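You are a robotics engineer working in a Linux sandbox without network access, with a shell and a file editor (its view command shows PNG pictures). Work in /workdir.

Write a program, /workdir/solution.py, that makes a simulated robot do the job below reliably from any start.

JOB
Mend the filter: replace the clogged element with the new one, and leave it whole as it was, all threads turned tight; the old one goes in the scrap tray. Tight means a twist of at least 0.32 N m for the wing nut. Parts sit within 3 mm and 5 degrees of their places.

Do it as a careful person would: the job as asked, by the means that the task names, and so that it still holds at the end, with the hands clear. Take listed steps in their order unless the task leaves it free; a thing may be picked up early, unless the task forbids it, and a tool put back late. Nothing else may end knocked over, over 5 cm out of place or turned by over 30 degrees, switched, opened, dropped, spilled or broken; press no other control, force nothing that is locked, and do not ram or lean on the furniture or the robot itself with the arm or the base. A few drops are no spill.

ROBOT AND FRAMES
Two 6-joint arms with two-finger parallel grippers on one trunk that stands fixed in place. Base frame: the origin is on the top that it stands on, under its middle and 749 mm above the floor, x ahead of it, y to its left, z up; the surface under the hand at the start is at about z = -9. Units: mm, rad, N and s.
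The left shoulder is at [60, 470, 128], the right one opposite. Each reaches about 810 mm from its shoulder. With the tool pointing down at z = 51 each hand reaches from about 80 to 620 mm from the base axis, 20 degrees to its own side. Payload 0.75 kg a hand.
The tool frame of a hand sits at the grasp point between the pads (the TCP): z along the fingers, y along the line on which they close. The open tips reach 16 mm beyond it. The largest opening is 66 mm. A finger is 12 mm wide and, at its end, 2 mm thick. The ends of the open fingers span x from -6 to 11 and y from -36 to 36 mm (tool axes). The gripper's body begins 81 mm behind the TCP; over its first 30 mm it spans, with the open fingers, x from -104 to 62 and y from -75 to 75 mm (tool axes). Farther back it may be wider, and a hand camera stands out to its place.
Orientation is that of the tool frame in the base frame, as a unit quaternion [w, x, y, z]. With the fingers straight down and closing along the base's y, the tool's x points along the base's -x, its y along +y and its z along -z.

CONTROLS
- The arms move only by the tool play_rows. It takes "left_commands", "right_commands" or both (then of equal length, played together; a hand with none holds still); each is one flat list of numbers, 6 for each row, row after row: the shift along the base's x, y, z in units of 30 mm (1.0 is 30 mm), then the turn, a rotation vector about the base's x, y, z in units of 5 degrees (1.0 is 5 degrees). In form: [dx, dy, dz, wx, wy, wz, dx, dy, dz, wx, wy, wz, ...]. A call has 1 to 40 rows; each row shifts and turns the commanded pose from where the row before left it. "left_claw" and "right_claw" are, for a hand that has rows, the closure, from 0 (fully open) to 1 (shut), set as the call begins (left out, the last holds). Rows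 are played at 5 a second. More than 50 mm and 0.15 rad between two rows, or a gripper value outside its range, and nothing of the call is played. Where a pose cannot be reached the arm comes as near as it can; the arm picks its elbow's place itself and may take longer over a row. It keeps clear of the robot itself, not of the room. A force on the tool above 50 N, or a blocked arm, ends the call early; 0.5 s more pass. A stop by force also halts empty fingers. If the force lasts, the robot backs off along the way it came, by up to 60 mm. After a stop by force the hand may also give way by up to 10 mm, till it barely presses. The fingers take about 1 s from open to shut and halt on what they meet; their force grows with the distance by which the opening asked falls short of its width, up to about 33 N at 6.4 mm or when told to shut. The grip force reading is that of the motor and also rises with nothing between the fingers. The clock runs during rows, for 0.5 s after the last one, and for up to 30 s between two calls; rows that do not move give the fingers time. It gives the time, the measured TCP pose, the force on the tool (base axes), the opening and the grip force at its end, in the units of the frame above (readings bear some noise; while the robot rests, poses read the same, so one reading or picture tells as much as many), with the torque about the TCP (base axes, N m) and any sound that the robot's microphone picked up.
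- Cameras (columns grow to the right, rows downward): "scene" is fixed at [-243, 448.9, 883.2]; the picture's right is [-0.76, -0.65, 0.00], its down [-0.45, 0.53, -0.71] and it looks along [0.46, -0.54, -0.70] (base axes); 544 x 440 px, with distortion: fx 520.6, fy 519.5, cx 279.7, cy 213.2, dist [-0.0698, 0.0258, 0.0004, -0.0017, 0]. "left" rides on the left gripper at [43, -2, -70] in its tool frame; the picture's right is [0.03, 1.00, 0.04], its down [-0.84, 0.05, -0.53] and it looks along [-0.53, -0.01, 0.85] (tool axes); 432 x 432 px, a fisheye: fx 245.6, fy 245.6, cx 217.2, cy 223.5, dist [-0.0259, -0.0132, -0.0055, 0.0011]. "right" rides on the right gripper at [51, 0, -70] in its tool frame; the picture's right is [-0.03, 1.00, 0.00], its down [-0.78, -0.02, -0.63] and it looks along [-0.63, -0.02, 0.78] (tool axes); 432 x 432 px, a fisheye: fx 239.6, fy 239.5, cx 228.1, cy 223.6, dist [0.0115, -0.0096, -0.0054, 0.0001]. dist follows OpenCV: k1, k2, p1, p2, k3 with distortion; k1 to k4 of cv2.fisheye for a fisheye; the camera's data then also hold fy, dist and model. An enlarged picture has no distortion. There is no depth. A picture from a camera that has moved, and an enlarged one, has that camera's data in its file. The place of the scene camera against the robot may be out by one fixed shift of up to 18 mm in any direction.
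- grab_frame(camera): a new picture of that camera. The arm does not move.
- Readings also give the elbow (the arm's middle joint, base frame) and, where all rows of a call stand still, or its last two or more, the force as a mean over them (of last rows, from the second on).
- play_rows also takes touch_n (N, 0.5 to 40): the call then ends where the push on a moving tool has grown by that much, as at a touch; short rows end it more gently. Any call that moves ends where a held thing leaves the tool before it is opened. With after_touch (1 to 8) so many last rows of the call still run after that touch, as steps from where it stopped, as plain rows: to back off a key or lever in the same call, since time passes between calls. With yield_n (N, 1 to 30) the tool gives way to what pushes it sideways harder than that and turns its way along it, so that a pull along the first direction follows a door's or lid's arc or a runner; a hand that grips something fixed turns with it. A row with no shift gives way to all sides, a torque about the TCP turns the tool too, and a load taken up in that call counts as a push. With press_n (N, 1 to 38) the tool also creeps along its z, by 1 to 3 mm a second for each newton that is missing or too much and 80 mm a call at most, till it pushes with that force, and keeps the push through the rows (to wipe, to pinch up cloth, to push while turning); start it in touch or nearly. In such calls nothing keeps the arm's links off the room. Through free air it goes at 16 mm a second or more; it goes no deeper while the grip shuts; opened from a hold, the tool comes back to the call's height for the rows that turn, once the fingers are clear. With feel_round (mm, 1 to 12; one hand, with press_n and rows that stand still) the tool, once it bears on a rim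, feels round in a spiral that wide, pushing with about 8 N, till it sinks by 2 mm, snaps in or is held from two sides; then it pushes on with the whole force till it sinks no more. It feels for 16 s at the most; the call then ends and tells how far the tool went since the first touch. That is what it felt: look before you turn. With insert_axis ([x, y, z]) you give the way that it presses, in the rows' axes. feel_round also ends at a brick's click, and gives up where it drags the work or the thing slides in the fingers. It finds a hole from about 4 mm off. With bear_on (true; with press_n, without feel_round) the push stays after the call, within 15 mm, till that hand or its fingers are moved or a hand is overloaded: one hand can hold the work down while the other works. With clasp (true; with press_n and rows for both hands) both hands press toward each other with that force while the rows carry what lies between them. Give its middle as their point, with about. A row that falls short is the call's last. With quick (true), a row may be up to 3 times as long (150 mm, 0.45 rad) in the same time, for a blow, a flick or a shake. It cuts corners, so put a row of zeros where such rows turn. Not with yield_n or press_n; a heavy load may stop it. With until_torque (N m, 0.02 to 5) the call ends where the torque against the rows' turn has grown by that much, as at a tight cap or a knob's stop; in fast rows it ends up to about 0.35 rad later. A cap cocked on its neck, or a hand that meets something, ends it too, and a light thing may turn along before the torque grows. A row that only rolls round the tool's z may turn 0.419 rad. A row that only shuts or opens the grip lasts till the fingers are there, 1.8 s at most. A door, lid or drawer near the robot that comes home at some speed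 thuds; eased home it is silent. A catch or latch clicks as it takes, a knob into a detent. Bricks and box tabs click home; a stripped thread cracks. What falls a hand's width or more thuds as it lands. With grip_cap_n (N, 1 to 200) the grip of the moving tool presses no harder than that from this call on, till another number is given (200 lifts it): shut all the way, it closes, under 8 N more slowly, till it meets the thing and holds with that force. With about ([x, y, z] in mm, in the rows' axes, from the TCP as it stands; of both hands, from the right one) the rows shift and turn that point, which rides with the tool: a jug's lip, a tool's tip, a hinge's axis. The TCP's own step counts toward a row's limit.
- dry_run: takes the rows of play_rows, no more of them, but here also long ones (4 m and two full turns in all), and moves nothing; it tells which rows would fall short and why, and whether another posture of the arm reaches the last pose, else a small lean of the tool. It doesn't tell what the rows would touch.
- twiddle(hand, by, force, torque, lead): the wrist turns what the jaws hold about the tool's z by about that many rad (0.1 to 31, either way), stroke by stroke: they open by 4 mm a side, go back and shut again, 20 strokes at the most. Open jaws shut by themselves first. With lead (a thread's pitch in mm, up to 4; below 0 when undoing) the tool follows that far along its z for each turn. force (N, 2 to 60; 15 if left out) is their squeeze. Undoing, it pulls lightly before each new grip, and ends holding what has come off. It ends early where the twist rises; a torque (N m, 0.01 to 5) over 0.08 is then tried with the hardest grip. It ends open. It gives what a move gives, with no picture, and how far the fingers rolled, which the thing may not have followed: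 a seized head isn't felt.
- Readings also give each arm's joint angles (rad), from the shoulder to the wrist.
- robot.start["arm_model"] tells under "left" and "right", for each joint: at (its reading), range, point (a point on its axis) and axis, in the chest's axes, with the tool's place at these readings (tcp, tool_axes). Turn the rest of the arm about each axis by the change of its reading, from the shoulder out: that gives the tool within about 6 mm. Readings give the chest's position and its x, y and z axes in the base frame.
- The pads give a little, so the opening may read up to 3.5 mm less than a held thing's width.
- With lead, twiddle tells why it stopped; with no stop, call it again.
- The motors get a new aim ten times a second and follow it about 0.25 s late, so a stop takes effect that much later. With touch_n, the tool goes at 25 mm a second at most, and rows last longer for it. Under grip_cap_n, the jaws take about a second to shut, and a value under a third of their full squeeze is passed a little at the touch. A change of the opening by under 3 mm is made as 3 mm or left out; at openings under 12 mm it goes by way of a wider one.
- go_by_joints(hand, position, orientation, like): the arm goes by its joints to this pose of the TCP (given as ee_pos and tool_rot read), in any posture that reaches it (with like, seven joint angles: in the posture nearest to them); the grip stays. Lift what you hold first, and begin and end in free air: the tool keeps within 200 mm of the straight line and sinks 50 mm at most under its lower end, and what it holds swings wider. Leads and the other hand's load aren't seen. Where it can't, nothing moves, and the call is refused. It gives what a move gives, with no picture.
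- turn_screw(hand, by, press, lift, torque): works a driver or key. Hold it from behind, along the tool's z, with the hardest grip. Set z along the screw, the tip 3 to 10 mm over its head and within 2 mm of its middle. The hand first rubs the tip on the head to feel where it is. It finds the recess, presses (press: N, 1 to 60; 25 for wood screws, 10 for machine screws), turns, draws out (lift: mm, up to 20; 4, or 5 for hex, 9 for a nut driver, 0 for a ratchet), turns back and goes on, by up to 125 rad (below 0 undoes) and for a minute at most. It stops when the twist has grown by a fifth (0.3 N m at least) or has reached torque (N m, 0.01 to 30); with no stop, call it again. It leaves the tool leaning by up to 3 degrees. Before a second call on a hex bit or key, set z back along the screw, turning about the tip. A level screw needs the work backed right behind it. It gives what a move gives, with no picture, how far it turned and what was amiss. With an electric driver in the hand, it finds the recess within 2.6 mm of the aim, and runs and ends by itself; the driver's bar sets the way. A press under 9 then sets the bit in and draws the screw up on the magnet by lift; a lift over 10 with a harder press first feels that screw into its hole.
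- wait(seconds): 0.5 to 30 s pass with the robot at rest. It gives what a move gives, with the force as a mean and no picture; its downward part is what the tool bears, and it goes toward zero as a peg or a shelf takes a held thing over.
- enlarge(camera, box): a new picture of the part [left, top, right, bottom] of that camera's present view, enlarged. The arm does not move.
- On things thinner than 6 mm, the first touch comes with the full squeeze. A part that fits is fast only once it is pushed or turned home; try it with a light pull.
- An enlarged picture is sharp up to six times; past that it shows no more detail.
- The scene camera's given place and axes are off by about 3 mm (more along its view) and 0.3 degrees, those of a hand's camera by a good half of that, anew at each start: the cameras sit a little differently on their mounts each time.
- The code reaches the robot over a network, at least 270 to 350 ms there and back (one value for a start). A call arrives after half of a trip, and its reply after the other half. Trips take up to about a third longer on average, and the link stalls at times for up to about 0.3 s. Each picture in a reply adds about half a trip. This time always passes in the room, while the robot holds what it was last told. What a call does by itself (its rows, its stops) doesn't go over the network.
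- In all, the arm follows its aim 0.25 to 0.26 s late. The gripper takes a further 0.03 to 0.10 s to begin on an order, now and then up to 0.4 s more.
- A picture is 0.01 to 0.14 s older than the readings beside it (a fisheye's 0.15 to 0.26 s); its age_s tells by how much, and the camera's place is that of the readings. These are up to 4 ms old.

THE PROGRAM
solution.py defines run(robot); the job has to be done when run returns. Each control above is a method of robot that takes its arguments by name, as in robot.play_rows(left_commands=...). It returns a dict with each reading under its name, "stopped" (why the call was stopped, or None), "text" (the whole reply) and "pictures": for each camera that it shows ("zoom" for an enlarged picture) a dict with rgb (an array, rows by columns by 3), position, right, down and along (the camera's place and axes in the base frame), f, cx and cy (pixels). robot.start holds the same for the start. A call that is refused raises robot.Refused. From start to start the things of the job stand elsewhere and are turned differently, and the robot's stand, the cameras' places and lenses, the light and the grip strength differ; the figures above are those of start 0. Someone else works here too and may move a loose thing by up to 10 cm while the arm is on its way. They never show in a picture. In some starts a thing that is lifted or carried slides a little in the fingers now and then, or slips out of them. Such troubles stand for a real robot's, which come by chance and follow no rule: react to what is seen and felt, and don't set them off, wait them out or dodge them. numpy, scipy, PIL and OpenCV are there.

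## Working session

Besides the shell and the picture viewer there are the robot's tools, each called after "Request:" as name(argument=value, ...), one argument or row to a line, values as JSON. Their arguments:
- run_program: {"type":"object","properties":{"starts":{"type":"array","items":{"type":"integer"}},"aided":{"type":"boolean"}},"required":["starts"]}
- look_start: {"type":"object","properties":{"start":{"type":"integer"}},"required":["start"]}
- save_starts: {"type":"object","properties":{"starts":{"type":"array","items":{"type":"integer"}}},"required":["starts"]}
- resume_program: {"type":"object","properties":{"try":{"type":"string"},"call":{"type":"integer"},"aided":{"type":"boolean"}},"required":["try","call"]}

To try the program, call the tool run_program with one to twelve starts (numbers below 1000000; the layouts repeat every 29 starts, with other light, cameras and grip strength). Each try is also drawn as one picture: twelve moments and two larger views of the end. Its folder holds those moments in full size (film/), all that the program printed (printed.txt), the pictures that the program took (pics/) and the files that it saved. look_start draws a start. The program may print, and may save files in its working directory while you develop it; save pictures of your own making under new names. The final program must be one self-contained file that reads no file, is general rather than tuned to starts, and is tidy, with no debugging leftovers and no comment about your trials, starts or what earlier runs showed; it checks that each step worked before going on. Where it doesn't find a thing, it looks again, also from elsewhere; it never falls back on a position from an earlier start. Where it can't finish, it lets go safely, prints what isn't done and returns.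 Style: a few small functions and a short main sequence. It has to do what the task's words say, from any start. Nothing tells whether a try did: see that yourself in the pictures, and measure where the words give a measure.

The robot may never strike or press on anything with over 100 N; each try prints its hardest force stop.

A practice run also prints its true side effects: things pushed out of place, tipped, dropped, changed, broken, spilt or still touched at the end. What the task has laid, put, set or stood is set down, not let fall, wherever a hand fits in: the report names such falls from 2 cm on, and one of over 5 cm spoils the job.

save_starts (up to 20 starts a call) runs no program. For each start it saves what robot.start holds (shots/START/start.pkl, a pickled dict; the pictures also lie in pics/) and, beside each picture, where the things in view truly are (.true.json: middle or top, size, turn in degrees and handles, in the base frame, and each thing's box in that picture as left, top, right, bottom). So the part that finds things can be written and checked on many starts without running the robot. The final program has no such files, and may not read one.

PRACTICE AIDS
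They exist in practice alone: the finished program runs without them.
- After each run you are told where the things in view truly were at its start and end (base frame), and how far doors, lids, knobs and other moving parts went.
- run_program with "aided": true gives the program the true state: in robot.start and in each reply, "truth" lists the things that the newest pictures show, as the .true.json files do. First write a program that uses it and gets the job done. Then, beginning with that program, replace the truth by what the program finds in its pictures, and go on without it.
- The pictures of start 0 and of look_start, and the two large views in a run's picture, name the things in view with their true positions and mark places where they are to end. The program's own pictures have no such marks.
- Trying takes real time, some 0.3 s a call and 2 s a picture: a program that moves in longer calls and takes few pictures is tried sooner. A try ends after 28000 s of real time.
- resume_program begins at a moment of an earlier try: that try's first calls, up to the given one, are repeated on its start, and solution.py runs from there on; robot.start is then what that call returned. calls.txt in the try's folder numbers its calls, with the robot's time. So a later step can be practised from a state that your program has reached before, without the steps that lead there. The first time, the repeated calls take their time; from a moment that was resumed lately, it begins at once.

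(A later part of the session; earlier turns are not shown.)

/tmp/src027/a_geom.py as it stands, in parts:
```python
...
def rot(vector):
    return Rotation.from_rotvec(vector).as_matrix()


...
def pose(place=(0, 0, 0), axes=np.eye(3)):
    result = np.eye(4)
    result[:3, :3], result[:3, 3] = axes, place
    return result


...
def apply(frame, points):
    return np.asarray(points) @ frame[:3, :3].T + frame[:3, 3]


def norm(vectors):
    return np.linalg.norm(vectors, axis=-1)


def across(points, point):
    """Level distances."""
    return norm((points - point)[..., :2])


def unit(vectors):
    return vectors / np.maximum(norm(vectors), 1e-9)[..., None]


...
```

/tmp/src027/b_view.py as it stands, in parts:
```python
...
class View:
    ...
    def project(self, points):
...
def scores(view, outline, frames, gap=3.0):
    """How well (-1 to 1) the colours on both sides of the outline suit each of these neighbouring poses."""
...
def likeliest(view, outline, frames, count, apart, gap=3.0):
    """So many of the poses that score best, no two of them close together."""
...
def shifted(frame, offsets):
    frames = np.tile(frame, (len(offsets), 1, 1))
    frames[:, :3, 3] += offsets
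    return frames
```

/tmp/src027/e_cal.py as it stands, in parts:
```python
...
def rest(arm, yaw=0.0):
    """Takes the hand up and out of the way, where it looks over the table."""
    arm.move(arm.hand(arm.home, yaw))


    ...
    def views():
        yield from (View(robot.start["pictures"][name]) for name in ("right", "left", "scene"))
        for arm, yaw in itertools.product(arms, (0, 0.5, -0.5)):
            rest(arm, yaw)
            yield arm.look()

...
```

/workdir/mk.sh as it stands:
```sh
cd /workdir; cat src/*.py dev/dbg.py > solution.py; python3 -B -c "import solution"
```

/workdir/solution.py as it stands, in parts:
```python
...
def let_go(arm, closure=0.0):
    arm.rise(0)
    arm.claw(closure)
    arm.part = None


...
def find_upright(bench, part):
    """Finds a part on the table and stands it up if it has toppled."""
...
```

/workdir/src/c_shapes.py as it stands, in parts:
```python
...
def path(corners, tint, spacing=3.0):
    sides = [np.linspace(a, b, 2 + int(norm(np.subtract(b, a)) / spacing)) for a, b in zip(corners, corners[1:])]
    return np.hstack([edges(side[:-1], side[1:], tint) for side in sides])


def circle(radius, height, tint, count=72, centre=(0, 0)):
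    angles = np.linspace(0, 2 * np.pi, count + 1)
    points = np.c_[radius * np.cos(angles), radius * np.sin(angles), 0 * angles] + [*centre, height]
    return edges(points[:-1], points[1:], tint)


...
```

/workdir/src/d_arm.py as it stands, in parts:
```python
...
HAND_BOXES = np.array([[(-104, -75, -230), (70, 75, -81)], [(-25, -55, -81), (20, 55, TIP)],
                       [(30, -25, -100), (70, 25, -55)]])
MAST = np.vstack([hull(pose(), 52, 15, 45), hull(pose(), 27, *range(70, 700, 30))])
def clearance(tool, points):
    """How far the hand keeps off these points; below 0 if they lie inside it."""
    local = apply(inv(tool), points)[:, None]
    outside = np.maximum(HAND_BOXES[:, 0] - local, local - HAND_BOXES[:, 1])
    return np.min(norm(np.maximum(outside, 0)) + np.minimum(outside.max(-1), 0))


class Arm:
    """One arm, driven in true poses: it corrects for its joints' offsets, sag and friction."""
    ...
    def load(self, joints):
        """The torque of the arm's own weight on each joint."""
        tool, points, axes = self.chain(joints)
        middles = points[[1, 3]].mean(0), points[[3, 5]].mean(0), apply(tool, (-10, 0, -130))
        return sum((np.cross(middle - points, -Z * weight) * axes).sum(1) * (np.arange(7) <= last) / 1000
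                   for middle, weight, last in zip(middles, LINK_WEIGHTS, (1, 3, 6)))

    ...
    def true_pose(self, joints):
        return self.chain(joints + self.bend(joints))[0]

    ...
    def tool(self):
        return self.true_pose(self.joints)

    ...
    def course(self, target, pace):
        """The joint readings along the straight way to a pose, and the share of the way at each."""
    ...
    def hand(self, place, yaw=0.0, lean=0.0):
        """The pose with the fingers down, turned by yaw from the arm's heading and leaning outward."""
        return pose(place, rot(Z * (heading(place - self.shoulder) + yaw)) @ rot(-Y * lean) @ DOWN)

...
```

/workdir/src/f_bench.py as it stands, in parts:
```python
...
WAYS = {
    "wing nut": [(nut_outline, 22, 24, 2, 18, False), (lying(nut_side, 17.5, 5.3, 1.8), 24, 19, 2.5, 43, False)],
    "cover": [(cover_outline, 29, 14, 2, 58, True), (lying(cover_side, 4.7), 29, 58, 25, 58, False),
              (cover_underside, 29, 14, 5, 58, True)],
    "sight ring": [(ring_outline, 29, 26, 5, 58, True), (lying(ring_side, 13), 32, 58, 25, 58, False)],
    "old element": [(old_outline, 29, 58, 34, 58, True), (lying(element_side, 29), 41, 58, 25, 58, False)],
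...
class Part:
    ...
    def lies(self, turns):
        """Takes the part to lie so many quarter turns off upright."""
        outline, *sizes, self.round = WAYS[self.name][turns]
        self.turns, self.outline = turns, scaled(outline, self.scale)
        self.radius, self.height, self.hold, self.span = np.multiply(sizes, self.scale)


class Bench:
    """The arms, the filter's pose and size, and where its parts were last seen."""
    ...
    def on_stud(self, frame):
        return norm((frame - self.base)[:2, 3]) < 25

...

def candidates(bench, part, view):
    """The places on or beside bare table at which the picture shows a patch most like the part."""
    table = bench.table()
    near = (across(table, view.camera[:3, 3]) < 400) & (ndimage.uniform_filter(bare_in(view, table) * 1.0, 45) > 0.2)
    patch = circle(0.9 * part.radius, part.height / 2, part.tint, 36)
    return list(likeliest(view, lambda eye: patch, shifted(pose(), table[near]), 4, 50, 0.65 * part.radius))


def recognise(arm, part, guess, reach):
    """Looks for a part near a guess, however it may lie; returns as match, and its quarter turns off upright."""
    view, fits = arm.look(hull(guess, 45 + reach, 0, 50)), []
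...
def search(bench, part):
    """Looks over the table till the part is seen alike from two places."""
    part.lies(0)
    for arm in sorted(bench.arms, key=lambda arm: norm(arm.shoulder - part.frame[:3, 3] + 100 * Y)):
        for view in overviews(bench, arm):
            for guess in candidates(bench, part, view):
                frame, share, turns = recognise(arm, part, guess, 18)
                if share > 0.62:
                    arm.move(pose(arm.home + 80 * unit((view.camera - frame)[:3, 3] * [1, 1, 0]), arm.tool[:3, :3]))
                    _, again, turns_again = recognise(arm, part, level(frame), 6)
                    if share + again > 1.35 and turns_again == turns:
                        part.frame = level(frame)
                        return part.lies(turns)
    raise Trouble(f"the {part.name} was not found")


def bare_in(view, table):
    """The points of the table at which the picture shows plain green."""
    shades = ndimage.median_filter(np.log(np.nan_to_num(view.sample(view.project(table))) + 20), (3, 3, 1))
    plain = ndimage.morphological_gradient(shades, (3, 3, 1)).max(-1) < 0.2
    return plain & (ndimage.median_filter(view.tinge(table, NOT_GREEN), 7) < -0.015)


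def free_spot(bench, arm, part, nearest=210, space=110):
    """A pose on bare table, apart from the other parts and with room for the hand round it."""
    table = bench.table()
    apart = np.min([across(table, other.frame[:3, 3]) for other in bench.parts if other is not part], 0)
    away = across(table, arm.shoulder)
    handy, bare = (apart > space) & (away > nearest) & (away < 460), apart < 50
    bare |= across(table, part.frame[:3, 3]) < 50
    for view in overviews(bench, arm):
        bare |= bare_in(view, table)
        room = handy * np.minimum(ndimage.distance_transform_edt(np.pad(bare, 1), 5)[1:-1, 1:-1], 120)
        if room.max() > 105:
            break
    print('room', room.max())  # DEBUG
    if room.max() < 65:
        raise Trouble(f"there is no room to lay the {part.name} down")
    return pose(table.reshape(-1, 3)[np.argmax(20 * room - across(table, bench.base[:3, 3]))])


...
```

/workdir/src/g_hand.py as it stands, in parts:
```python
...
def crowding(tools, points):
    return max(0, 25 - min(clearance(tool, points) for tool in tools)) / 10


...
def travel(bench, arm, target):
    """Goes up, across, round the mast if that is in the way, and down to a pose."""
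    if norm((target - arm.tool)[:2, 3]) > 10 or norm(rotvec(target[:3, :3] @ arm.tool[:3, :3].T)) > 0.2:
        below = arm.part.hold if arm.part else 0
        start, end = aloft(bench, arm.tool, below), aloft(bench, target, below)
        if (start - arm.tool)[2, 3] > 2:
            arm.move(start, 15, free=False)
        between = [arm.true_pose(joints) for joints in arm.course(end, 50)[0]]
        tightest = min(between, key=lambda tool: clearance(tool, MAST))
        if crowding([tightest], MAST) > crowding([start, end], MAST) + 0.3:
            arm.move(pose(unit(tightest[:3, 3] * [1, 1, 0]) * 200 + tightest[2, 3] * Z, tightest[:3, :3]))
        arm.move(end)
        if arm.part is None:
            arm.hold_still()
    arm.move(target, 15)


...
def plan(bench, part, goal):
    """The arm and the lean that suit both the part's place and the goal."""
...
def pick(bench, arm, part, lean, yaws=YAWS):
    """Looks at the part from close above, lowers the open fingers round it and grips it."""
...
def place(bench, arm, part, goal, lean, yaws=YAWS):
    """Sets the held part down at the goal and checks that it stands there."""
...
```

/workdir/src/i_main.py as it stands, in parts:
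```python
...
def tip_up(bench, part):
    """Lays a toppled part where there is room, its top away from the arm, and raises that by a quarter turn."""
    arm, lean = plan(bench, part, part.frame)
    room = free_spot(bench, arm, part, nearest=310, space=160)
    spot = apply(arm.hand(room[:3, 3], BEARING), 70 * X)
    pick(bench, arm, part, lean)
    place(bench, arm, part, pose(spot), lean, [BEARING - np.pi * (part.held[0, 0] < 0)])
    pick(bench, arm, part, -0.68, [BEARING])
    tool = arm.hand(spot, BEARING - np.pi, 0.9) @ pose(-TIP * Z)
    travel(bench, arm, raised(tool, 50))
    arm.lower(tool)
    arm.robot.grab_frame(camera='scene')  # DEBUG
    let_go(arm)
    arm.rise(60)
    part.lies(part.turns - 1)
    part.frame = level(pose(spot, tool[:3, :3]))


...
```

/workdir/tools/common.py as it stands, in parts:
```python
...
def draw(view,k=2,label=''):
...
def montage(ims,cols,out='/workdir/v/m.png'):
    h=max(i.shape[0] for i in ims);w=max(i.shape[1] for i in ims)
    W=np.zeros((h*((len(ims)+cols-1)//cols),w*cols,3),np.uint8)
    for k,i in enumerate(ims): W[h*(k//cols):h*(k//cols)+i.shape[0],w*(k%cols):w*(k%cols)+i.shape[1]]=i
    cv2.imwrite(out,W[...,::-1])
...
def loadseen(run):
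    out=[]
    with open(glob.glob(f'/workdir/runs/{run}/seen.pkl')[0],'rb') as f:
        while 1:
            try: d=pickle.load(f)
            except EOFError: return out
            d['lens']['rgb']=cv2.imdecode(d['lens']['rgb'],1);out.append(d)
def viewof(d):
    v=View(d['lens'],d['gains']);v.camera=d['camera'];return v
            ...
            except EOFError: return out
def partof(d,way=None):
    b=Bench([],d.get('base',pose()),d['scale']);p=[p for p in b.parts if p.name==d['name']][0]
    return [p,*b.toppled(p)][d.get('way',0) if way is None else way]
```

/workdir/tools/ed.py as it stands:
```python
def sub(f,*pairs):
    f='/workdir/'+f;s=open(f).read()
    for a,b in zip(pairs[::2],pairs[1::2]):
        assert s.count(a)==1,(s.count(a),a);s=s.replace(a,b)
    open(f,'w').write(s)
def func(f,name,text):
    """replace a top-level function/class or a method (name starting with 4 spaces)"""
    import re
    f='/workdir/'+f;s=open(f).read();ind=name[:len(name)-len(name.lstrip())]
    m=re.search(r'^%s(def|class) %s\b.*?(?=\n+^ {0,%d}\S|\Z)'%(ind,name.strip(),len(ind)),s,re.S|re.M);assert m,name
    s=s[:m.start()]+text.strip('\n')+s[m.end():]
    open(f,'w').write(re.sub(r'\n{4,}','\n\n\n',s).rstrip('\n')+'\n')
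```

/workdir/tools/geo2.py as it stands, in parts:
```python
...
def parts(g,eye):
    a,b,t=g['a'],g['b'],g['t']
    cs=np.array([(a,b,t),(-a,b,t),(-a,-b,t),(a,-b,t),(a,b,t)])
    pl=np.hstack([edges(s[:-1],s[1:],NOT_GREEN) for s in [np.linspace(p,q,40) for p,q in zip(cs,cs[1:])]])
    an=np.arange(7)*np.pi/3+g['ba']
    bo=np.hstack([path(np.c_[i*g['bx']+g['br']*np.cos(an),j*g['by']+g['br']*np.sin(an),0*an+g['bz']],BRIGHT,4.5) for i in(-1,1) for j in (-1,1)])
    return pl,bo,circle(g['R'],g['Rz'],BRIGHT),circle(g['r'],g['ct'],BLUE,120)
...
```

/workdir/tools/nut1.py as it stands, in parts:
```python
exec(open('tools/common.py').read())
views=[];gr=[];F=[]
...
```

```bash
cd /workdir/tools && python3 - <<'E'
s=open('common.py').read()
s=s[:s.index('def partof')]+'''def partof(d,way=None):
    b=Bench([],d.get('base',pose()),d['scale']);p=[p for p in b.parts if p.name==d['name']][0]
    p.lies(d.get('way',0) if way is None else way);return p
def loadviews(run):
    out=[]
    with open(f'/workdir/runs/{run}/views.pkl','rb') as f:
        while 1:
            try: d=pickle.load(f)
            except EOFError: return out
            d['lens']['rgb']=cv2.imdecode(d['lens']['rgb'],1);out.append(d)
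'''
open('common.py','w').write(s)
open('dry.py','w').write('''"""ideal-arm dry run of the motions: dry.py job|tip layouts..."""
exec(open('/workdir/tools/common.py').read())
import builtins
print=lambda *a:None
show=log_see=lambda *a:None
LOW=[];LOG=[]
class R:
    def grab_frame(s,**k): pass
Arm.hold_still=lambda s:None
def move(s,target,pace=26.,free=True):
    c=s.course(target,max(pace,20))[0];s.joints=c[-1];LOG.append((c,norm((s.tool-target)[:3,3]),[s.true_pose(q) for q in c]))
Arm.move=move
Arm.lower=lambda s,t,b=0:s.move(t) or 0
Arm.claw=lambda s,c:None
see=lambda *a:None
holds=lambda *a:True
check_hold=lambda a,p:a.tool@p.held
def truth(s):
    th={}
    for c in ['scene','right','left']:
        for t in json.load(open(f'/workdir/shots/{s}/pics/000_{c}.true.json'))['things']: th[t['name']]=t
    return th
CORN=np.array([c for b in HAND_BOXES[[0,2]] for c in itertools.product(*b.T)])
def report(tag,z0):
    Q=np.vstack([l[0] for l in LOG]);T=[t for l in LOG for t in l[2]]
    out='%s j6 %.2f..%.2f j5 %.2f j7 %.2f j4 %.2f err %.0f lean %.2f low %.0f mast %.0f'%(tag,Q[:,5].min(),Q[:,5].max(),abs(Q[:,4]).max(),abs(Q[:,6]).max(),Q[:,3].max(),max(l[1] for l in LOG),max(np.arccos(min(1,-t[2,2])) for t in T),min(apply(t,CORN)[:,2].min() for t in T)-z0,min(clearance(t,MAST) for t in T));LOG.clear();return out
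def setup(s):
    rb=R();rb.start=pickle.load(open(f'/workdir/shots/{s}/start.pkl','rb'));T=truth(s);z=T['new element']['foot_top_z'][0]
    g=lambda n,h=0:pose([*T[n].get('centre',T[n].get('top'))[:2],z+h])
    b=Bench([Arm(rb,c) for c in('left','right')],g('filter cover'),T['filter cover']['size'][0]/58);b.new.frame=g('new element')
    for a in b.arms: rest(a)
    LOG.clear();return b,g,z
if __name__=='__main__':
  for s in map(int,sys.argv[2:]):
    b,g,z=setup(s);out=[]
    if sys.argv[1]=='job':
        for p in b.parts[:3]: p.frame=pose((900,0,0))
        for p,goal in((b.old,g('scrap tray',4)),(b.new,b.new.seat)):
            try: a,l=plan(b,p,goal);pick(b,a,p,l);place(b,a,p,goal,l);out.append(report(a.side[0],z))
            except Trouble as t: out.append(str(t))
        builtins.print(s,*out,sep=' | ')
    else:
        for r in(310,385,460):
          for yaw in(0,3):
            a=b.arms[0];p=b.nut;p.lies(1);p.frame=pose(a.shoulder*[1,.6,0]+[250,0,z],rot(Z*yaw))
            free_spot=lambda *x,**k:pose(a.shoulder*[1,1,0]+[r,0,z])
            try: tip_up(b,p);travel(b,a,a.hand(a.home));builtins.print(s,r,yaw,report(a.side,z))
            except Trouble as t: builtins.print(s,r,t);a.part=None
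''')
E
python3 -B dry.py tip 5 9 & python3 -B dry.py job $(seq 0 28) > /tmp/job.txt; wait; cat /tmp/job.txt
```

```text
5 310 0 left j6 0.78..2.03 j5 0.43 j7 2.82 j4 2.39 err 0 lean 0.90 low -11 mast 274
5 310 3 left j6 0.78..2.03 j5 0.43 j7 2.82 j4 2.37 err 0 lean 0.90 low -11 mast 274
5 385 0 left j6 0.83..2.12 j5 0.49 j7 2.72 j4 2.20 err 0 lean 0.90 low -11 mast 274
5 385 3 left j6 0.83..2.12 j5 0.49 j7 2.72 j4 2.19 err 0 lean 0.90 low -11 mast 274
5 460 0 left j6 0.83..2.20 j5 0.60 j7 2.60 j4 2.20 err 17 lean 0.90 low -11 mast 274
5 460 3 left j6 0.83..2.20 j5 0.60 j7 2.60 j4 2.19 err 17 lean 0.90 low -11 mast 274
9 310 0 right j6 0.76..2.06 j5 0.43 j7 2.83 j4 2.39 err 0 lean 0.90 low -11 mast 274
9 310 3 right j6 0.77..2.06 j5 0.43 j7 2.83 j4 2.37 err 0 lean 0.90 low -11 mast 277
9 385 0 right j6 0.81..2.14 j5 0.50 j7 2.73 j4 2.20 err 0 lean 0.90 low -11 mast 274
9 385 3 right j6 0.81..2.14 j5 0.50 j7 2.73 j4 2.20 err 0 lean 0.90 low -11 mast 277
9 460 0 right j6 0.81..2.20 j5 0.62 j7 2.60 j4 2.20 err 23 lean 0.90 low -11 mast 274
9 460 3 right j6 0.81..2.20 j5 0.62 j7 2.60 j4 2.20 err 23 lean 0.90 low -11 mast 277
0 | r j6 0.71..1.92 j5 0.02 j7 0.06 j4 2.07 err 0 lean 0.32 low 86 mast 57 | r j6 0.64..1.34 j5 0.36 j7 1.01 j4 2.36 err 0 lean 0.32 low 82 mast 56
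1 | r j6 0.73..1.92 j5 0.01 j7 0.08 j4 1.71 err 0 lean 0.40 low 78 mast 69 | r j6 0.94..1.81 j5 0.03 j7 0.05 j4 1.67 err 0 lean 0.40 low 106 mast 69
2 | l j6 0.50..1.92 j5 0.02 j7 0.14 j4 2.14 err 0 lean 0.40 low 79 mast 149 | r j6 0.64..1.92 j5 0.01 j7 0.02 j4 2.08 err 0 lean 0.40 low 107 mast 195
3 | l j6 0.43..1.92 j5 1.12 j7 1.66 j4 2.69 err 0 lean 0.64 low 56 mast 40 | r j6 0.55..1.92 j5 0.80 j7 1.30 j4 2.62 err 0 lean 0.64 low 95 mast 104
4 | l j6 0.58..1.92 j5 0.01 j7 0.15 j4 2.24 err 0 lean 0.32 low 86 mast 131 | r j6 0.73..1.92 j5 0.01 j7 0.04 j4 2.19 err 0 lean 0.32 low 107 mast 154
5 | l j6 0.84..1.92 j5 0.00 j7 0.13 j4 2.32 err 0 lean 0.08 low 103 mast 141 | r j6 0.88..1.92 j5 0.00 j7 0.07 j4 2.25 err 0 lean 0.08 low 99 mast 127
6 | l j6 0.63..1.92 j5 0.01 j7 0.17 j4 2.57 err 0 lean 0.24 low 90 mast 86 | r j6 0.80..1.92 j5 0.02 j7 0.08 j4 2.50 err 0 lean 0.24 low 104 mast 53
7 | l j6 0.94..1.92 j5 0.00 j7 0.27 j4 2.18 err 0 lean 0.00 low 109 mast -2 | r j6 0.94..1.92 j5 0.00 j7 0.20 j4 2.14 err 0 lean 0.00 low 105 mast 27
8 | r j6 0.49..1.92 j5 0.02 j7 0.06 j4 2.17 err 0 lean 0.48 low 70 mast 53 | r j6 0.84..1.56 j5 0.00 j7 0.40 j4 2.03 err 0 lean 0.48 low 104 mast 23
9 | l j6 0.44..1.92 j5 0.01 j7 0.15 j4 2.51 err 0 lean 0.40 low 80 mast 140 | r j6 0.62..1.92 j5 0.03 j7 0.07 j4 2.44 err 0 lean 0.40 low 108 mast 60
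10 | l j6 0.39..1.92 j5 1.12 j7 1.60 j4 2.48 err 0 lean 0.64 low 53 mast 98 | r j6 0.48..1.92 j5 0.83 j7 1.28 j4 2.43 err 0 lean 0.64 low 91 mast 82
11 | l j6 0.47..1.92 j5 0.02 j7 0.19 j4 2.25 err 0 lean 0.40 low 75 mast 72 | r j6 0.61..1.92 j5 0.01 j7 0.05 j4 2.36 err 0 lean 0.40 low 103 mast 55
12 | r j6 0.33..1.92 j5 0.57 j7 0.78 j4 2.31 err 0 lean 0.64 low 58 mast 120 | r j6 0.65..1.61 j5 0.03 j7 0.13 j4 2.25 err 0 lean 0.64 low 98 mast 120
13 | l j6 0.67..1.92 j5 0.02 j7 0.14 j4 2.35 err 0 lean 0.24 low 92 mast 139 | r j6 0.83..1.92 j5 0.00 j7 0.03 j4 2.28 err 0 lean 0.24 low 106 mast 167
14 | l j6 0.88..1.92 j5 0.00 j7 0.13 j4 2.45 err 0 lean 0.00 low 107 mast 87 | r j6 0.97..1.92 j5 0.02 j7 0.22 j4 2.38 err 0 lean 0.08 low 97 mast 73
15 | l j6 0.44..1.92 j5 0.01 j7 0.18 j4 2.59 err 0 lean 0.40 low 77 mast 58 | r j6 0.62..1.92 j5 0.04 j7 0.02 j4 2.51 err 0 lean 0.40 low 104 mast 103
16 | l j6 0.43..1.92 j5 0.77 j7 1.23 j4 2.43 err 0 lean 0.56 low 63 mast 81 | r j6 0.55..1.92 j5 0.58 j7 1.01 j4 2.48 err 0 lean 0.56 low 103 mast 154
17 | l j6 0.72..1.92 j5 0.01 j7 0.16 j4 2.50 err 0 lean 0.16 low 96 mast 86 | r j6 0.88..1.92 j5 0.01 j7 0.40 j4 2.43 err 0 lean 0.16 low 104 mast 113
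18 | l j6 0.66..1.92 j5 0.01 j7 0.13 j4 2.23 err 0 lean 0.24 low 89 mast 155 | r j6 0.80..1.92 j5 0.01 j7 0.13 j4 2.17 err 0 lean 0.24 low 103 mast 76
19 | l j6 0.43..1.92 j5 0.01 j7 0.17 j4 2.53 err 0 lean 0.40 low 76 mast 67 | r j6 0.60..1.92 j5 0.04 j7 0.07 j4 2.46 err 0 lean 0.40 low 104 mast 90
20 | l j6 0.42..1.92 j5 0.83 j7 1.31 j4 2.54 err 0 lean 0.56 low 63 mast 118 | r j6 0.56..1.92 j5 0.61 j7 1.06 j4 2.48 err 0 lean 0.56 low 93 mast 172
21 | l j6 0.43..1.92 j5 0.76 j7 1.21 j4 2.39 err 0 lean 0.56 low 65 mast 81 | r j6 0.56..1.92 j5 0.57 j7 1.00 j4 2.33 err 0 lean 0.56 low 105 mast 59
22 | l j6 0.84..1.92 j5 0.01 j7 0.13 j4 2.24 err 0 lean 0.08 low 106 mast 130 | r j6 0.88..1.92 j5 0.00 j7 0.06 j4 2.41 err 0 lean 0.08 low 107 mast 135
23 | l j6 0.95..1.92 j5 0.00 j7 0.10 j4 2.09 err 0 lean 0.00 low 107 mast 183 | r j6 0.65..1.92 j5 0.01 j7 0.04 j4 2.20 err 0 lean 0.24 low 85 mast 158
24 | l j6 0.98..1.92 j5 0.00 j7 0.12 j4 2.01 err 0 lean 0.00 low 110 mast 149 | r j6 0.72..1.92 j5 0.01 j7 0.05 j4 2.32 err 0 lean 0.16 low 95 mast 87
25 | r j6 0.59..1.92 j5 0.03 j7 0.06 j4 2.30 err 0 lean 0.40 low 80 mast 26 | r j6 0.90..1.71 j5 0.16 j7 2.25 j4 2.63 err 0 lean 0.40 low 96 mast 26
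26 | l j6 0.91..1.92 j5 0.00 j7 0.16 j4 2.44 err 0 lean 0.00 low 108 mast 68 | r j6 0.89..1.92 j5 0.00 j7 0.11 j4 2.48 err 0 lean 0.00 low 104 mast 70
27 | l j6 0.98..1.92 j5 0.00 j7 0.11 j4 2.07 err 0 lean 0.00 low 110 mast 163 | r j6 0.73..1.92 j5 0.01 j7 0.06 j4 2.02 err 0 lean 0.24 low 88 mast 143
28 | l j6 0.89..1.92 j5 0.00 j7 0.10 j4 2.46 err 0 lean 0.00 low 107 mast 172 | l j6 1.05..1.72 j5 0.02 j7 0.21 j4 2.38 err 0 lean 0.08 low 98 mast 97
```

```bash
cd /workdir/tools && python3 -B - <<'E'
__name__='x'
exec(open('dry.py').read())
b,g,z=setup(7)
for p in b.parts[:3]: p.frame=pose((900,0,0))
p,goal=b.old,g('scrap tray',4);a,l=plan(b,p,goal);pick(b,a,p,l);place(b,a,p,goal,l)
builtins.print(b.base[:3,3],goal[:3,3])
for c,e,T in LOG: builtins.print(T[-1][:3,3],round(c[-1][6],2),[int(clearance(t,MAST)) for t in T][::2])
E
```

```text
[126. -19.  -4.] [  6. 170.   0.]
[125.77 -22.39 181.99] -0.2 [331, 324, 305, 276, 238, 196, 152, 111, 78, 54, 38, 30, 26]
[125.78 -22.39 152.  ] -0.2 [26, 26]
[125.78 -22.39 114.  ] -0.2 [26, 26]
[125.77 -22.39 112.  ] -0.2 [26]
[125.78 -22.39  82.  ] -0.2 [26, 26]
[125.78 -22.39 216.  ] -0.2 [26, 26, 26, 26, 26, 26]
[ 99.32 173.6  216.  ] -0.27 [26, 23, 15, 3, 9, 40, 55]
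[  5.4  166.65 216.  ] -0.0 [55, 50, 41, 34]
[  5.4  166.65 120.  ] -0.0 [34, 34, 34, 34, 34]
[  5.4  166.65 107.  ] -0.0 [34]
[  5.4  166.65  50.  ] -0.0 [34, 34, 34]
[  5.4  166.65  50.  ] -0.0 [34]
[  5.4  166.65  89.  ] -0.0 [34, 34]
```

```bash
cd /workdir && python3 -B - <<'E'
import sys
sys.path.insert(0,'/workdir/tools')
from ed import *
sub('src/g_hand.py','''        tightest = min(between, key=lambda tool: clearance(tool, MAST))
        if crowding([tightest], MAST) > crowding([start, end], MAST) + 0.3:
            arm.move(pose(unit(tightest[:3, 3] * [1, 1, 0]) * 200 + tightest[2, 3] * Z, tightest[:3, :3]))
''','''        if crowding(between, MAST) > crowding([start, end], MAST) + 0.3:
            detour = between[len(between) // 2]
            detour[:2, 3] = 230 * unit(unit(start[:2, 3]) + unit(end[:2, 3]))
            arm.move(detour)
''')
sub('src/f_bench.py','def free_spot(bench, arm, part, nearest=210, space=110):','def free_spot(bench, arm, part, nearest=210, farthest=460, space=110):','(away < 460)','(away < farthest)')
sub('src/i_main.py','nearest=310, space=160','nearest=300, farthest=420, space=160')
E
cd tools; python3 -B dry.py job 0 3 6 7 8 14 15 25 > /tmp/job.txt & python3 -B - <<'E'
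from common import *
import time
# candidate recall on logged overviews
for run in ('027_start5','027_start9','027_start18'):
    for d in loadviews(run)[:9]:
        v=viewof(d);b=Bench([],d['base'],d['scale']);out=[]
        for p in b.parts:
            f=d['frames'][p.name];px=v.project(f[:3,3])
            if b.on_stud(f) or across(f[:3,3],v.camera[:3,3])>390 or px.min()<25 or px.max()>405: continue
            t=time.time();C=candidates(b,p,v);e=[across(c[:3,3],f[:3,3]) for c in C];out.append('%s #%d %.0f'%(p.name[:5],np.argmin(e),min(e)))
        print(run,d['t'],out)
E
wait; cat /tmp/job.txt
```

```text
027_start5 80.6 []
027_start5 336.8 ['wing  #1 1']
027_start5 421.2 ['wing  #2 4', 'cover #0 11']
027_start5 517.9 ['wing  #1 4', 'cover #0 11', 'sight #1 353']
027_start5 524.6 ['wing  #1 4']
027_start5 539.1 ['wing  #1 4', 'cover #0 16', 'sight #2 0']
027_start5 545.9 ['wing  #1 4']
027_start5 711.6 ['wing  #2 4', 'cover #0 16', 'sight #0 16']
027_start5 928.2 ['wing  #1 4', 'cover #0 11', 'sight #1 5']
027_start9 74.1 ['new e #1 8']
027_start9 322.6 ['wing  #1 6', 'new e #2 25']
027_start9 398.3 ['wing  #1 6', 'cover #0 10', 'new e #2 22']
027_start9 478.9 ['wing  #1 6', 'cover #0 10', 'sight #1 5', 'new e #3 17']
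027_start9 696.0 ['wing  #2 6', 'cover #0 24', 'sight #2 7', 'new e #2 5']
027_start9 885.8 ['wing  #2 6', 'cover #0 24', 'sight #2 7', 'new e #2 10']
027_start9 903.9 ['wing  #1 13', 'cover #0 26', 'sight #1 20']
027_start9 979.4 ['wing  #2 6', 'cover #0 19', 'sight #2 14', 'new e #3 20']
027_start9 997.5 ['wing  #1 13', 'cover #0 26', 'sight #1 10']
027_start18 78.8 ['new e #3 219']
027_start18 406.8 ['wing  #2 161', 'new e #3 41']
027_start18 494.6 ['wing  #1 166', 'cover #0 12', 'new e #3 40']
027_start18 578.3 ['wing  #3 163', 'cover #0 15', 'sight #1 10', 'new e #1 258']
027_start18 746.9 ['wing  #2 169', 'cover #0 15', 'sight #2 7', 'new e #0 25']
027_start18 817.1 ['wing  #2 175', 'cover #0 15', 'sight #1 10', 'new e #3 21']
027_start18 823.9 ['wing  #2 169', 'cover #0 12', 'sight #1 10']
027_start18 833.4 ['cover #0 15', 'sight #0 7', 'new e #1 320']
027_start18 845.1 ['wing  #1 2', 'cover #0 12', 'sight #1 10']
0 | r j6 0.71..1.92 j5 0.02 j7 0.06 j4 2.07 err 0 lean 0.32 low 86 mast 57 | r j6 0.64..1.34 j5 0.36 j7 1.01 j4 2.36 err 0 lean 0.32 low 82 mast 56
3 | l j6 0.43..1.92 j5 1.12 j7 1.66 j4 2.69 err 0 lean 0.64 low 56 mast 40 | r j6 0.55..1.92 j5 0.80 j7 1.30 j4 2.62 err 0 lean 0.64 low 95 mast 104
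6 | l j6 0.63..1.92 j5 0.01 j7 0.17 j4 2.57 err 0 lean 0.24 low 90 mast 86 | r j6 0.80..1.92 j5 0.02 j7 0.08 j4 2.50 err 0 lean 0.24 low 104 mast 53
7 | l j6 0.94..1.92 j5 0.00 j7 0.48 j4 2.18 err 0 lean 0.00 low 109 mast 26 | r j6 0.94..1.92 j5 0.00 j7 0.20 j4 2.14 err 0 lean 0.00 low 105 mast 27
8 | r j6 0.49..1.92 j5 0.02 j7 0.06 j4 2.17 err 0 lean 0.48 low 70 mast 53 | r j6 0.84..1.56 j5 0.00 j7 0.40 j4 2.03 err 0 lean 0.48 low 104 mast 23
14 | l j6 0.88..1.92 j5 0.00 j7 0.13 j4 2.45 err 0 lean 0.00 low 107 mast 87 | r j6 0.97..1.92 j5 0.02 j7 0.22 j4 2.38 err 0 lean 0.08 low 97 mast 73
15 | l j6 0.44..1.92 j5 0.01 j7 0.18 j4 2.59 err 0 lean 0.40 low 77 mast 58 | r j6 0.62..1.92 j5 0.04 j7 0.02 j4 2.51 err 0 lean 0.40 low 104 mast 103
25 | r j6 0.59..1.92 j5 0.03 j7 0.06 j4 2.30 err 0 lean 0.40 low 80 mast 26 | r j6 0.90..1.71 j5 0.16 j7 2.25 j4 2.63 err 0 lean 0.40 low 96 mast 26
```

```bash
cd /workdir && grep -n -A16 "^def search" /tmp/src021/f_bench.py; cd tools; cat > cand.py <<'E'
from common import *
def cands(bench,part,view,rs,gap,h):
    table = bench.table()
    near = (across(table, view.camera[:3, 3]) < 400) & (ndimage.uniform_filter(bare_in(view, table) * 1.0, 45) > 0.2)
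    fr=shifted(pose(), table[near])
    patch = np.hstack([circle(r * part.radius, part.height*h, part.tint, 24) for r in rs])
    return list(likeliest(view, lambda eye: patch, fr, 5, 50, gap * part.radius))
import collections
for cfg in (((.75,1.1),.65,.5),((.8,1.3),.75,.5),((.9,1.4),.85,.6)):
  R=collections.defaultdict(list)
  for run in ('027_start5','027_start9','027_start18'):
    for d in loadviews(run)[::2]:
        v=viewof(d);b=Bench([],d['base'],d['scale'])
        for p in b.parts:
            f=d['frames'][p.name];px=v.project(f[:3,3])
            if b.on_stud(f) or across(f[:3,3],v.camera[:3,3])>390 or px.min()<25 or px.max()>405: continue
            C=cands(b,p,v,*cfg);e=[across(c[:3,3],f[:3,3]) for c in C];R[p.name].append('%d:%.0f'%(np.argmin(e),min(e)) if min(e)<60 else 'x')
  print(cfg)
  for k in R: print('  ',k,*R[k])
E
python3 -B cand.py
```

```text
81:def search(bench, part):
82-    """Looks over the table till the part is found upright on it, and a look from higher up bears that out."""
83-    places = bench.table().reshape(-1, 3)
84-    for arm in sorted(bench.arms, key=lambda arm: norm(arm.shoulder - part.frame[:3, 3] + 100 * Y)):
85-        for view in overviews(bench, arm):
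86-            sights = view.camera[:3, 3] - places
87-            frames = shifted(pose(), places)
88-            frames[:, :3, :3] = rot(heading(sights.T)[:, None] * Z)
89-            guesses = likeliest(view, part.outline, frames[norm(sights[:, :2]) < 400], 3, 50, 4)
90-            frame, share = clearest(sight(arm, part, guess, 8) for guess in guesses)
91-            print('search', part.name, frame[:3, 3], share)  # DEBUG
92-            if share > 0.7:
93-                arm.move(raised(arm.tool, 60))
94-                if sight(arm, part, level(frame), 6)[1] > 0.7:
95-                    part.frame = level(frame)
96-                    return
97-    raise Trouble(f"the {part.name} was not found upright")
((0.75, 1.1), 0.65, 0.5)
   wing nut 4:6 x x x x x x x 0:7 4:12 2:6 x x 4:6 2:6 x x x x x 1:2 x x x 2:4
   cover 0:7 0:7 0:8 0:27 0:25 0:6 0:9 0:6 0:14 0:20 0:22 0:15 0:12 0:12 0:10 0:7 0:10 0:7 0:7 0:10 0:10 0:10 0:7 0:59 x
   sight ring 0:11 1:5 0:4 1:4 1:4 1:4 0:10 0:15 0:9 0:10 0:10 0:4 0:6 0:5 0:5 0:7 0:21 0:16 0:5 0:11 0:5
   new element 1:3 1:18 1:10 1:21 1:25 1:11 1:21 2:19 2:40 1:20 2:22 1:11 1:16 1:16
((0.8, 1.3), 0.75, 0.5)
   wing nut x x x x x x x x 0:7 x x x x x x x x x x x 3:4 x x x 2:4
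   cover 0:9 0:9 0:9 0:29 0:27 0:11 0:6 0:6 0:14 0:22 0:22 0:20 0:15 0:10 0:10 0:7 0:7 0:10 0:7 0:10 0:12 0:5 0:7 x x
   sight ring 0:11 0:5 0:4 0:8 0:4 0:4 0:10 0:15 0:14 0:10 0:10 0:4 0:6 0:5 0:5 0:7 1:16 0:16 0:10 0:7 0:5
   new element 0:7 0:12 1:11 1:16 1:21 1:11 1:21 2:16 2:40 1:20 0:18 1:16 1:15 1:14
((0.9, 1.4), 0.85, 0.6)
   wing nut x x x x x x x x 1:0 x x x x x x x x x x x 3:4 x x x 2:4
   cover 0:9 0:9 0:9 0:29 0:27 0:11 0:6 0:6 0:14 0:22 0:22 0:14 0:15 0:10 0:10 0:7 0:7 0:10 0:7 0:7 0:12 0:5 0:7 x x
   sight ring 0:10 0:16 0:14 0:14 0:14 0:14 0:15 0:15 0:14 0:19 0:16 0:16 0:20 0:11 0:5 0:10 1:16 0:21 0:10 0:10 0:7
   new element 0:3 0:14 1:14 1:18 1:21 1:18 4:25 2:14 2:35 1:25 0:14 0:15 1:11 1:15
```

```bash
cd /workdir && python3 -B - <<'E'
import sys
sys.path.insert(0,'/workdir/tools')
from ed import *
func('src/f_bench.py','candidates','''
def candidates(bench, part, view):
    """The places on or beside bare table that look most like the upright part, then like a patch of its colour."""
    table = bench.table()
    near = (across(table, view.camera[:3, 3]) < 400) & (ndimage.uniform_filter(bare_in(view, table) * 1.0, 45) > 0.15)
    patch = np.hstack([circle(share * part.span, part.height / 2, part.tint, 24) for share in (0.4, 0.65)])
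    if near.any():
        yield from likeliest(view, part.outline, shifted(pose(), table[near]), 2 * part.round, 50, 4)
        yield from likeliest(view, lambda eye: patch, shifted(pose(), table[near]), 4, 50, 0.37 * part.span)
''')
sub('src/f_bench.py','recognise(arm, part, guess, 18)','recognise(arm, part, guess, 0.8 * part.radius)')
E
cd tools; cat > cand.py <<'E'
from common import *
import collections
R=collections.defaultdict(list);ims=[]
for run in sys.argv[1:]:
    for d in loadviews(run)[::2]:
        v=viewof(d);b=Bench([],d['base'],d['scale'])
        for p in b.parts:
            f=d['frames'][p.name];px=v.project(f[:3,3])
            if b.on_stud(f) or across(f[:3,3],v.camera[:3,3])>390 or px.min()<25 or px.max()>405: continue
            C=list(candidates(b,p,v));e=[across(c[:3,3],f[:3,3]) for c in C];R[p.name].append('%d:%.0f'%(np.argmin(e),min(e)) if min(e)<60 else 'x')
            if min(e)>=60 and len(ims)<40:
                im=draw(v,1,p.name);cv2.circle(im,tuple(px.astype(int)),14,(0,255,255),1)
                for c in C: cv2.circle(im,tuple(v.project(c[:3,3]+Z*p.height/2).astype(int)),6,(255,0,255),1)
                ims.append(im)
for k in R: print('  ',k,*R[k])
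if ims: montage(ims[::1+len(ims)//4][:3],3)
E
python3 -B cand.py 027_start5 027_start9 027_start18
```

```text
   wing nut 2:6 3:6 1:6 2:6 1:5 1:1 1:1 3:6 0:16 1:12 1:4 1:6 1:6 1:6 1:4 3:4 2:4 x x x 1:2 x x x 1:2
   cover 0:4 0:4 0:1 0:14 0:16 0:3 0:3 0:6 0:6 0:10 0:10 0:11 0:2 0:2 0:7 0:5 0:7 0:0 0:0 0:5 0:5 0:5 0:5 0:56 0:56
   sight ring 0:7 0:5 0:3 0:7 0:3 0:3 2:10 2:10 0:6 0:10 2:10 2:4 2:6 2:5 0:0 0:5 3:16 2:16 1:7 2:7 2:5
   new element 0:3 0:3 3:11 0:16 1:16 1:10 1:15 0:2 0:2 3:20 2:16 2:16 3:15 3:14
```

View /workdir/v/m.png

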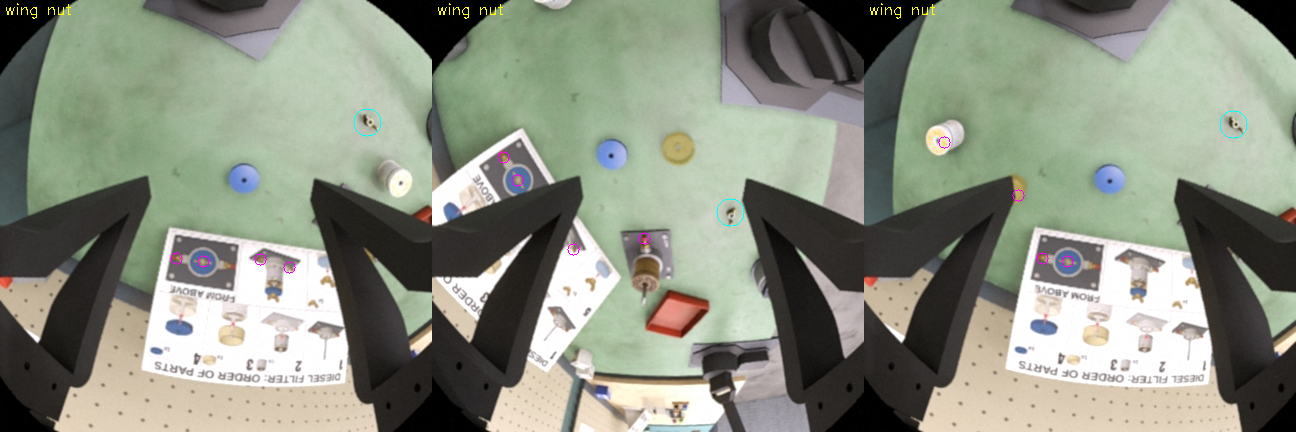

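```bash
cd /workdir && python3 -B - <<'E'
import sys
sys.path.insert(0,'/workdir/tools')
from ed import *
func('src/f_bench.py','candidates','''
def candidates(bench, part, view):
    """The places that look most like the upright part, then like a patch of its colour, those in the open first."""
    def places(least, most):
        return shifted(pose(), table[(least < bare) & (bare < most) & (across(table, view.camera[:3, 3]) < 400)])

    table = bench.table()
    bare = ndimage.uniform_filter(bare_in(view, table) * 1.0, 35)
    patch = np.hstack([circle(share * part.span, part.height / 2, part.tint, 24) for share in (0.4, 0.65)])
    yield from likeliest(view, part.outline, places(0.1, 2), 2 * part.round, 50, 4)
    for frames in (places(0.5, 2), places(0.1, 0.5)):
        yield from likeliest(view, lambda eye: patch, frames, 3, 50, 0.37 * part.span)
''')
func('src/b_view.py','likeliest','''
def likeliest(view, outline, frames, count, apart, gap=3.0):
    """So many of the poses that score best, no two of them close together."""
    if count and len(frames):
        marks = scores(view, outline, frames, gap)
        for _ in range(min(count, len(frames))):
            best = frames[marks.argmax()]
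            marks[norm((frames - best)[:, :3, 3]) < apart] = -1
            yield best
''')
E
cd tools; python3 -B cand.py 027_start5 027_start9 027_start18 &
cat > rec.py <<'E'
from common import *
import common,time
def lw(arm,part,view,guess,fits): print(['%.2f'%max(f[1] for f in fits if f[2]==j) for j in range(len(WAYS[part.name]))],end=' ')
common.log_way=lw
class A:
    def look(s,p): return s.v
a=A();rs=np.random.RandomState(0)
for run,idx in (('027_start5',(27,40,51,62,79,92,103,114,132)),('027_start9',(0,27,48)),('027_start18',(30,44,57))):
    S=loadseen(run)
    for i in idx:
        d=S[i];a.v=viewof(d);p=partof(d,0);g=pose([*(d['frame'][:2,3]+unit(rs.randn(2))*.55*p.radius),d['base'][2,3]]);t=time.time()
        print(run,i,d['name'],d['way'],end=' ');fr,sh,k=recognise(a,p,g,.8*p.radius);print(k,(fr-d['frame'])[:3,3],'%.1fs'%(time.time()-t))
E
python3 -B rec.py; wait
```

```text
027_start5 27 sight ring 1 ['0.22', '1.00'] 1 [-1.76  0.66  2.03] 1.1s
027_start5 40 sight ring 2 ['0.83', '0.28'] 0 [-0.01  0.02  0.54] 1.1s
027_start5 51 sight ring 1 ['0.19', '1.00'] 1 [-1.85  0.59  2.03] 1.1s
027_start5 62 sight ring 0 ['0.96', '0.27'] 0 [-0.01 -0.    0.01] 1.1s
027_start5 79 cover 1 ['0.25', '0.98', '0.21'] 1 [-2.68 -0.11  0.49] 1.1s
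027_start5 92 cover 2 ['0.56', '0.32', '0.87'] 2 [ 0.32  0.22 -0.36] 1.2s
027_start5 103 cover 1 ['0.24', '0.99', '0.19'] 1 [-2.33  0.29  0.04] 1.1s
027_start5 114 cover 0 ['0.98', '0.26', '0.55'] 0 [-0.12 -0.1   0.17] 1.1s
027_start5 132 wing nut 2 ['0.22', '0.74'] 1 [-3.93  4.16  0.55] 1.8s
027_start9 0 wing nut 0 ['0.09', '0.17'] 1 [ -16.92  -12.67 -145.78] 1.8s
027_start9 27 new element 1 ['0.34', '0.90'] 1 [ 1.47 -1.69 -0.95] 1.4s
027_start9 48 wing nut 2 ['0.19', '0.66'] 1 [-5.16 -1.33  0.69] 1.7s
027_start18 30 new element 1 ['0.37', '0.89'] 1 [ 0.28 -0.74  0.04] 1.4s
027_start18 44 sight ring 1 ['0.16', '0.44'] 1 [-1.01  0.32  0.73] 1.1s
027_start18 57 sight ring 2 ['0.45', '0.17'] 0 [ 0.19 -0.03 -0.06] 1.1s
   wing nut 0:6 2:6 1:6 1:6 0:5 0:1 0:1 0:6 0:16 0:12 1:4 1:6 1:6 1:6 1:4 2:4 0:4 1:2 2:12 2:12 0:2 2:8 2:12 2:2 0:2
   cover 0:4 0:4 0:1 0:14 0:16 0:3 0:3 0:6 0:6 0:10 0:10 0:11 0:2 0:2 0:7 0:7 0:7 0:0 0:0 0:5 0:5 0:5 0:5 0:56 0:56
   sight ring 1:5 2:5 0:4 0:4 0:4 0:4 2:10 2:10 0:6 2:10 0:6 2:4 0:5 2:5 0:0 0:5 3:16 2:16 0:7 1:7 0:5
   new element 0:3 0:3 3:11 0:16 1:16 1:10 1:15 0:2 0:2 3:20 2:16 2:16 3:15 5:7
```

```bash
cd /workdir && cat > dev/e10.py <<'E'
def tr(bench,part,tag):
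    arm=bench.arms[0];T={}
    for c in ('scene','left','right'):
        for t in arm.robot.grab_frame(camera=c).get('truth',[]): T[t['name']]=t
    print('TRUTH',tag,part.name,[(n,t.get('centre'),t['tilt']) for n,t in T.items() if t.get('tilt',0)>3])
def upset(n):
    todo=[1]
    def step(bench,part):
        if todo:
            todo.pop()
            if n==0:
                arm=bench.arms[0];pick(bench,arm,part,0);was=part.frame
                travel(bench,arm,arm.hand(was[:3,3]+Z*110,0.3,-.4));let_go(arm)
            for k in range(n):
                t=part.turns;tip_up(bench,part)
                part.lies((t+1)%len(WAYS[part.name]))
                if part.turns==1: part.frame=part.frame
            tr(bench,part,'upset')
        find_upright(bench,part);tr(bench,part,'after')
    return step
STEPS=STEPS[:4]+(('x','nut',upset(0)),('x','cover',upset(2)),('x','new',upset(1)),('x','nut',upset(0)))+STEPS[4:]
E
sh mk.sh; cat dev/e10.py >> solution.py
```

```text
(no output)
```

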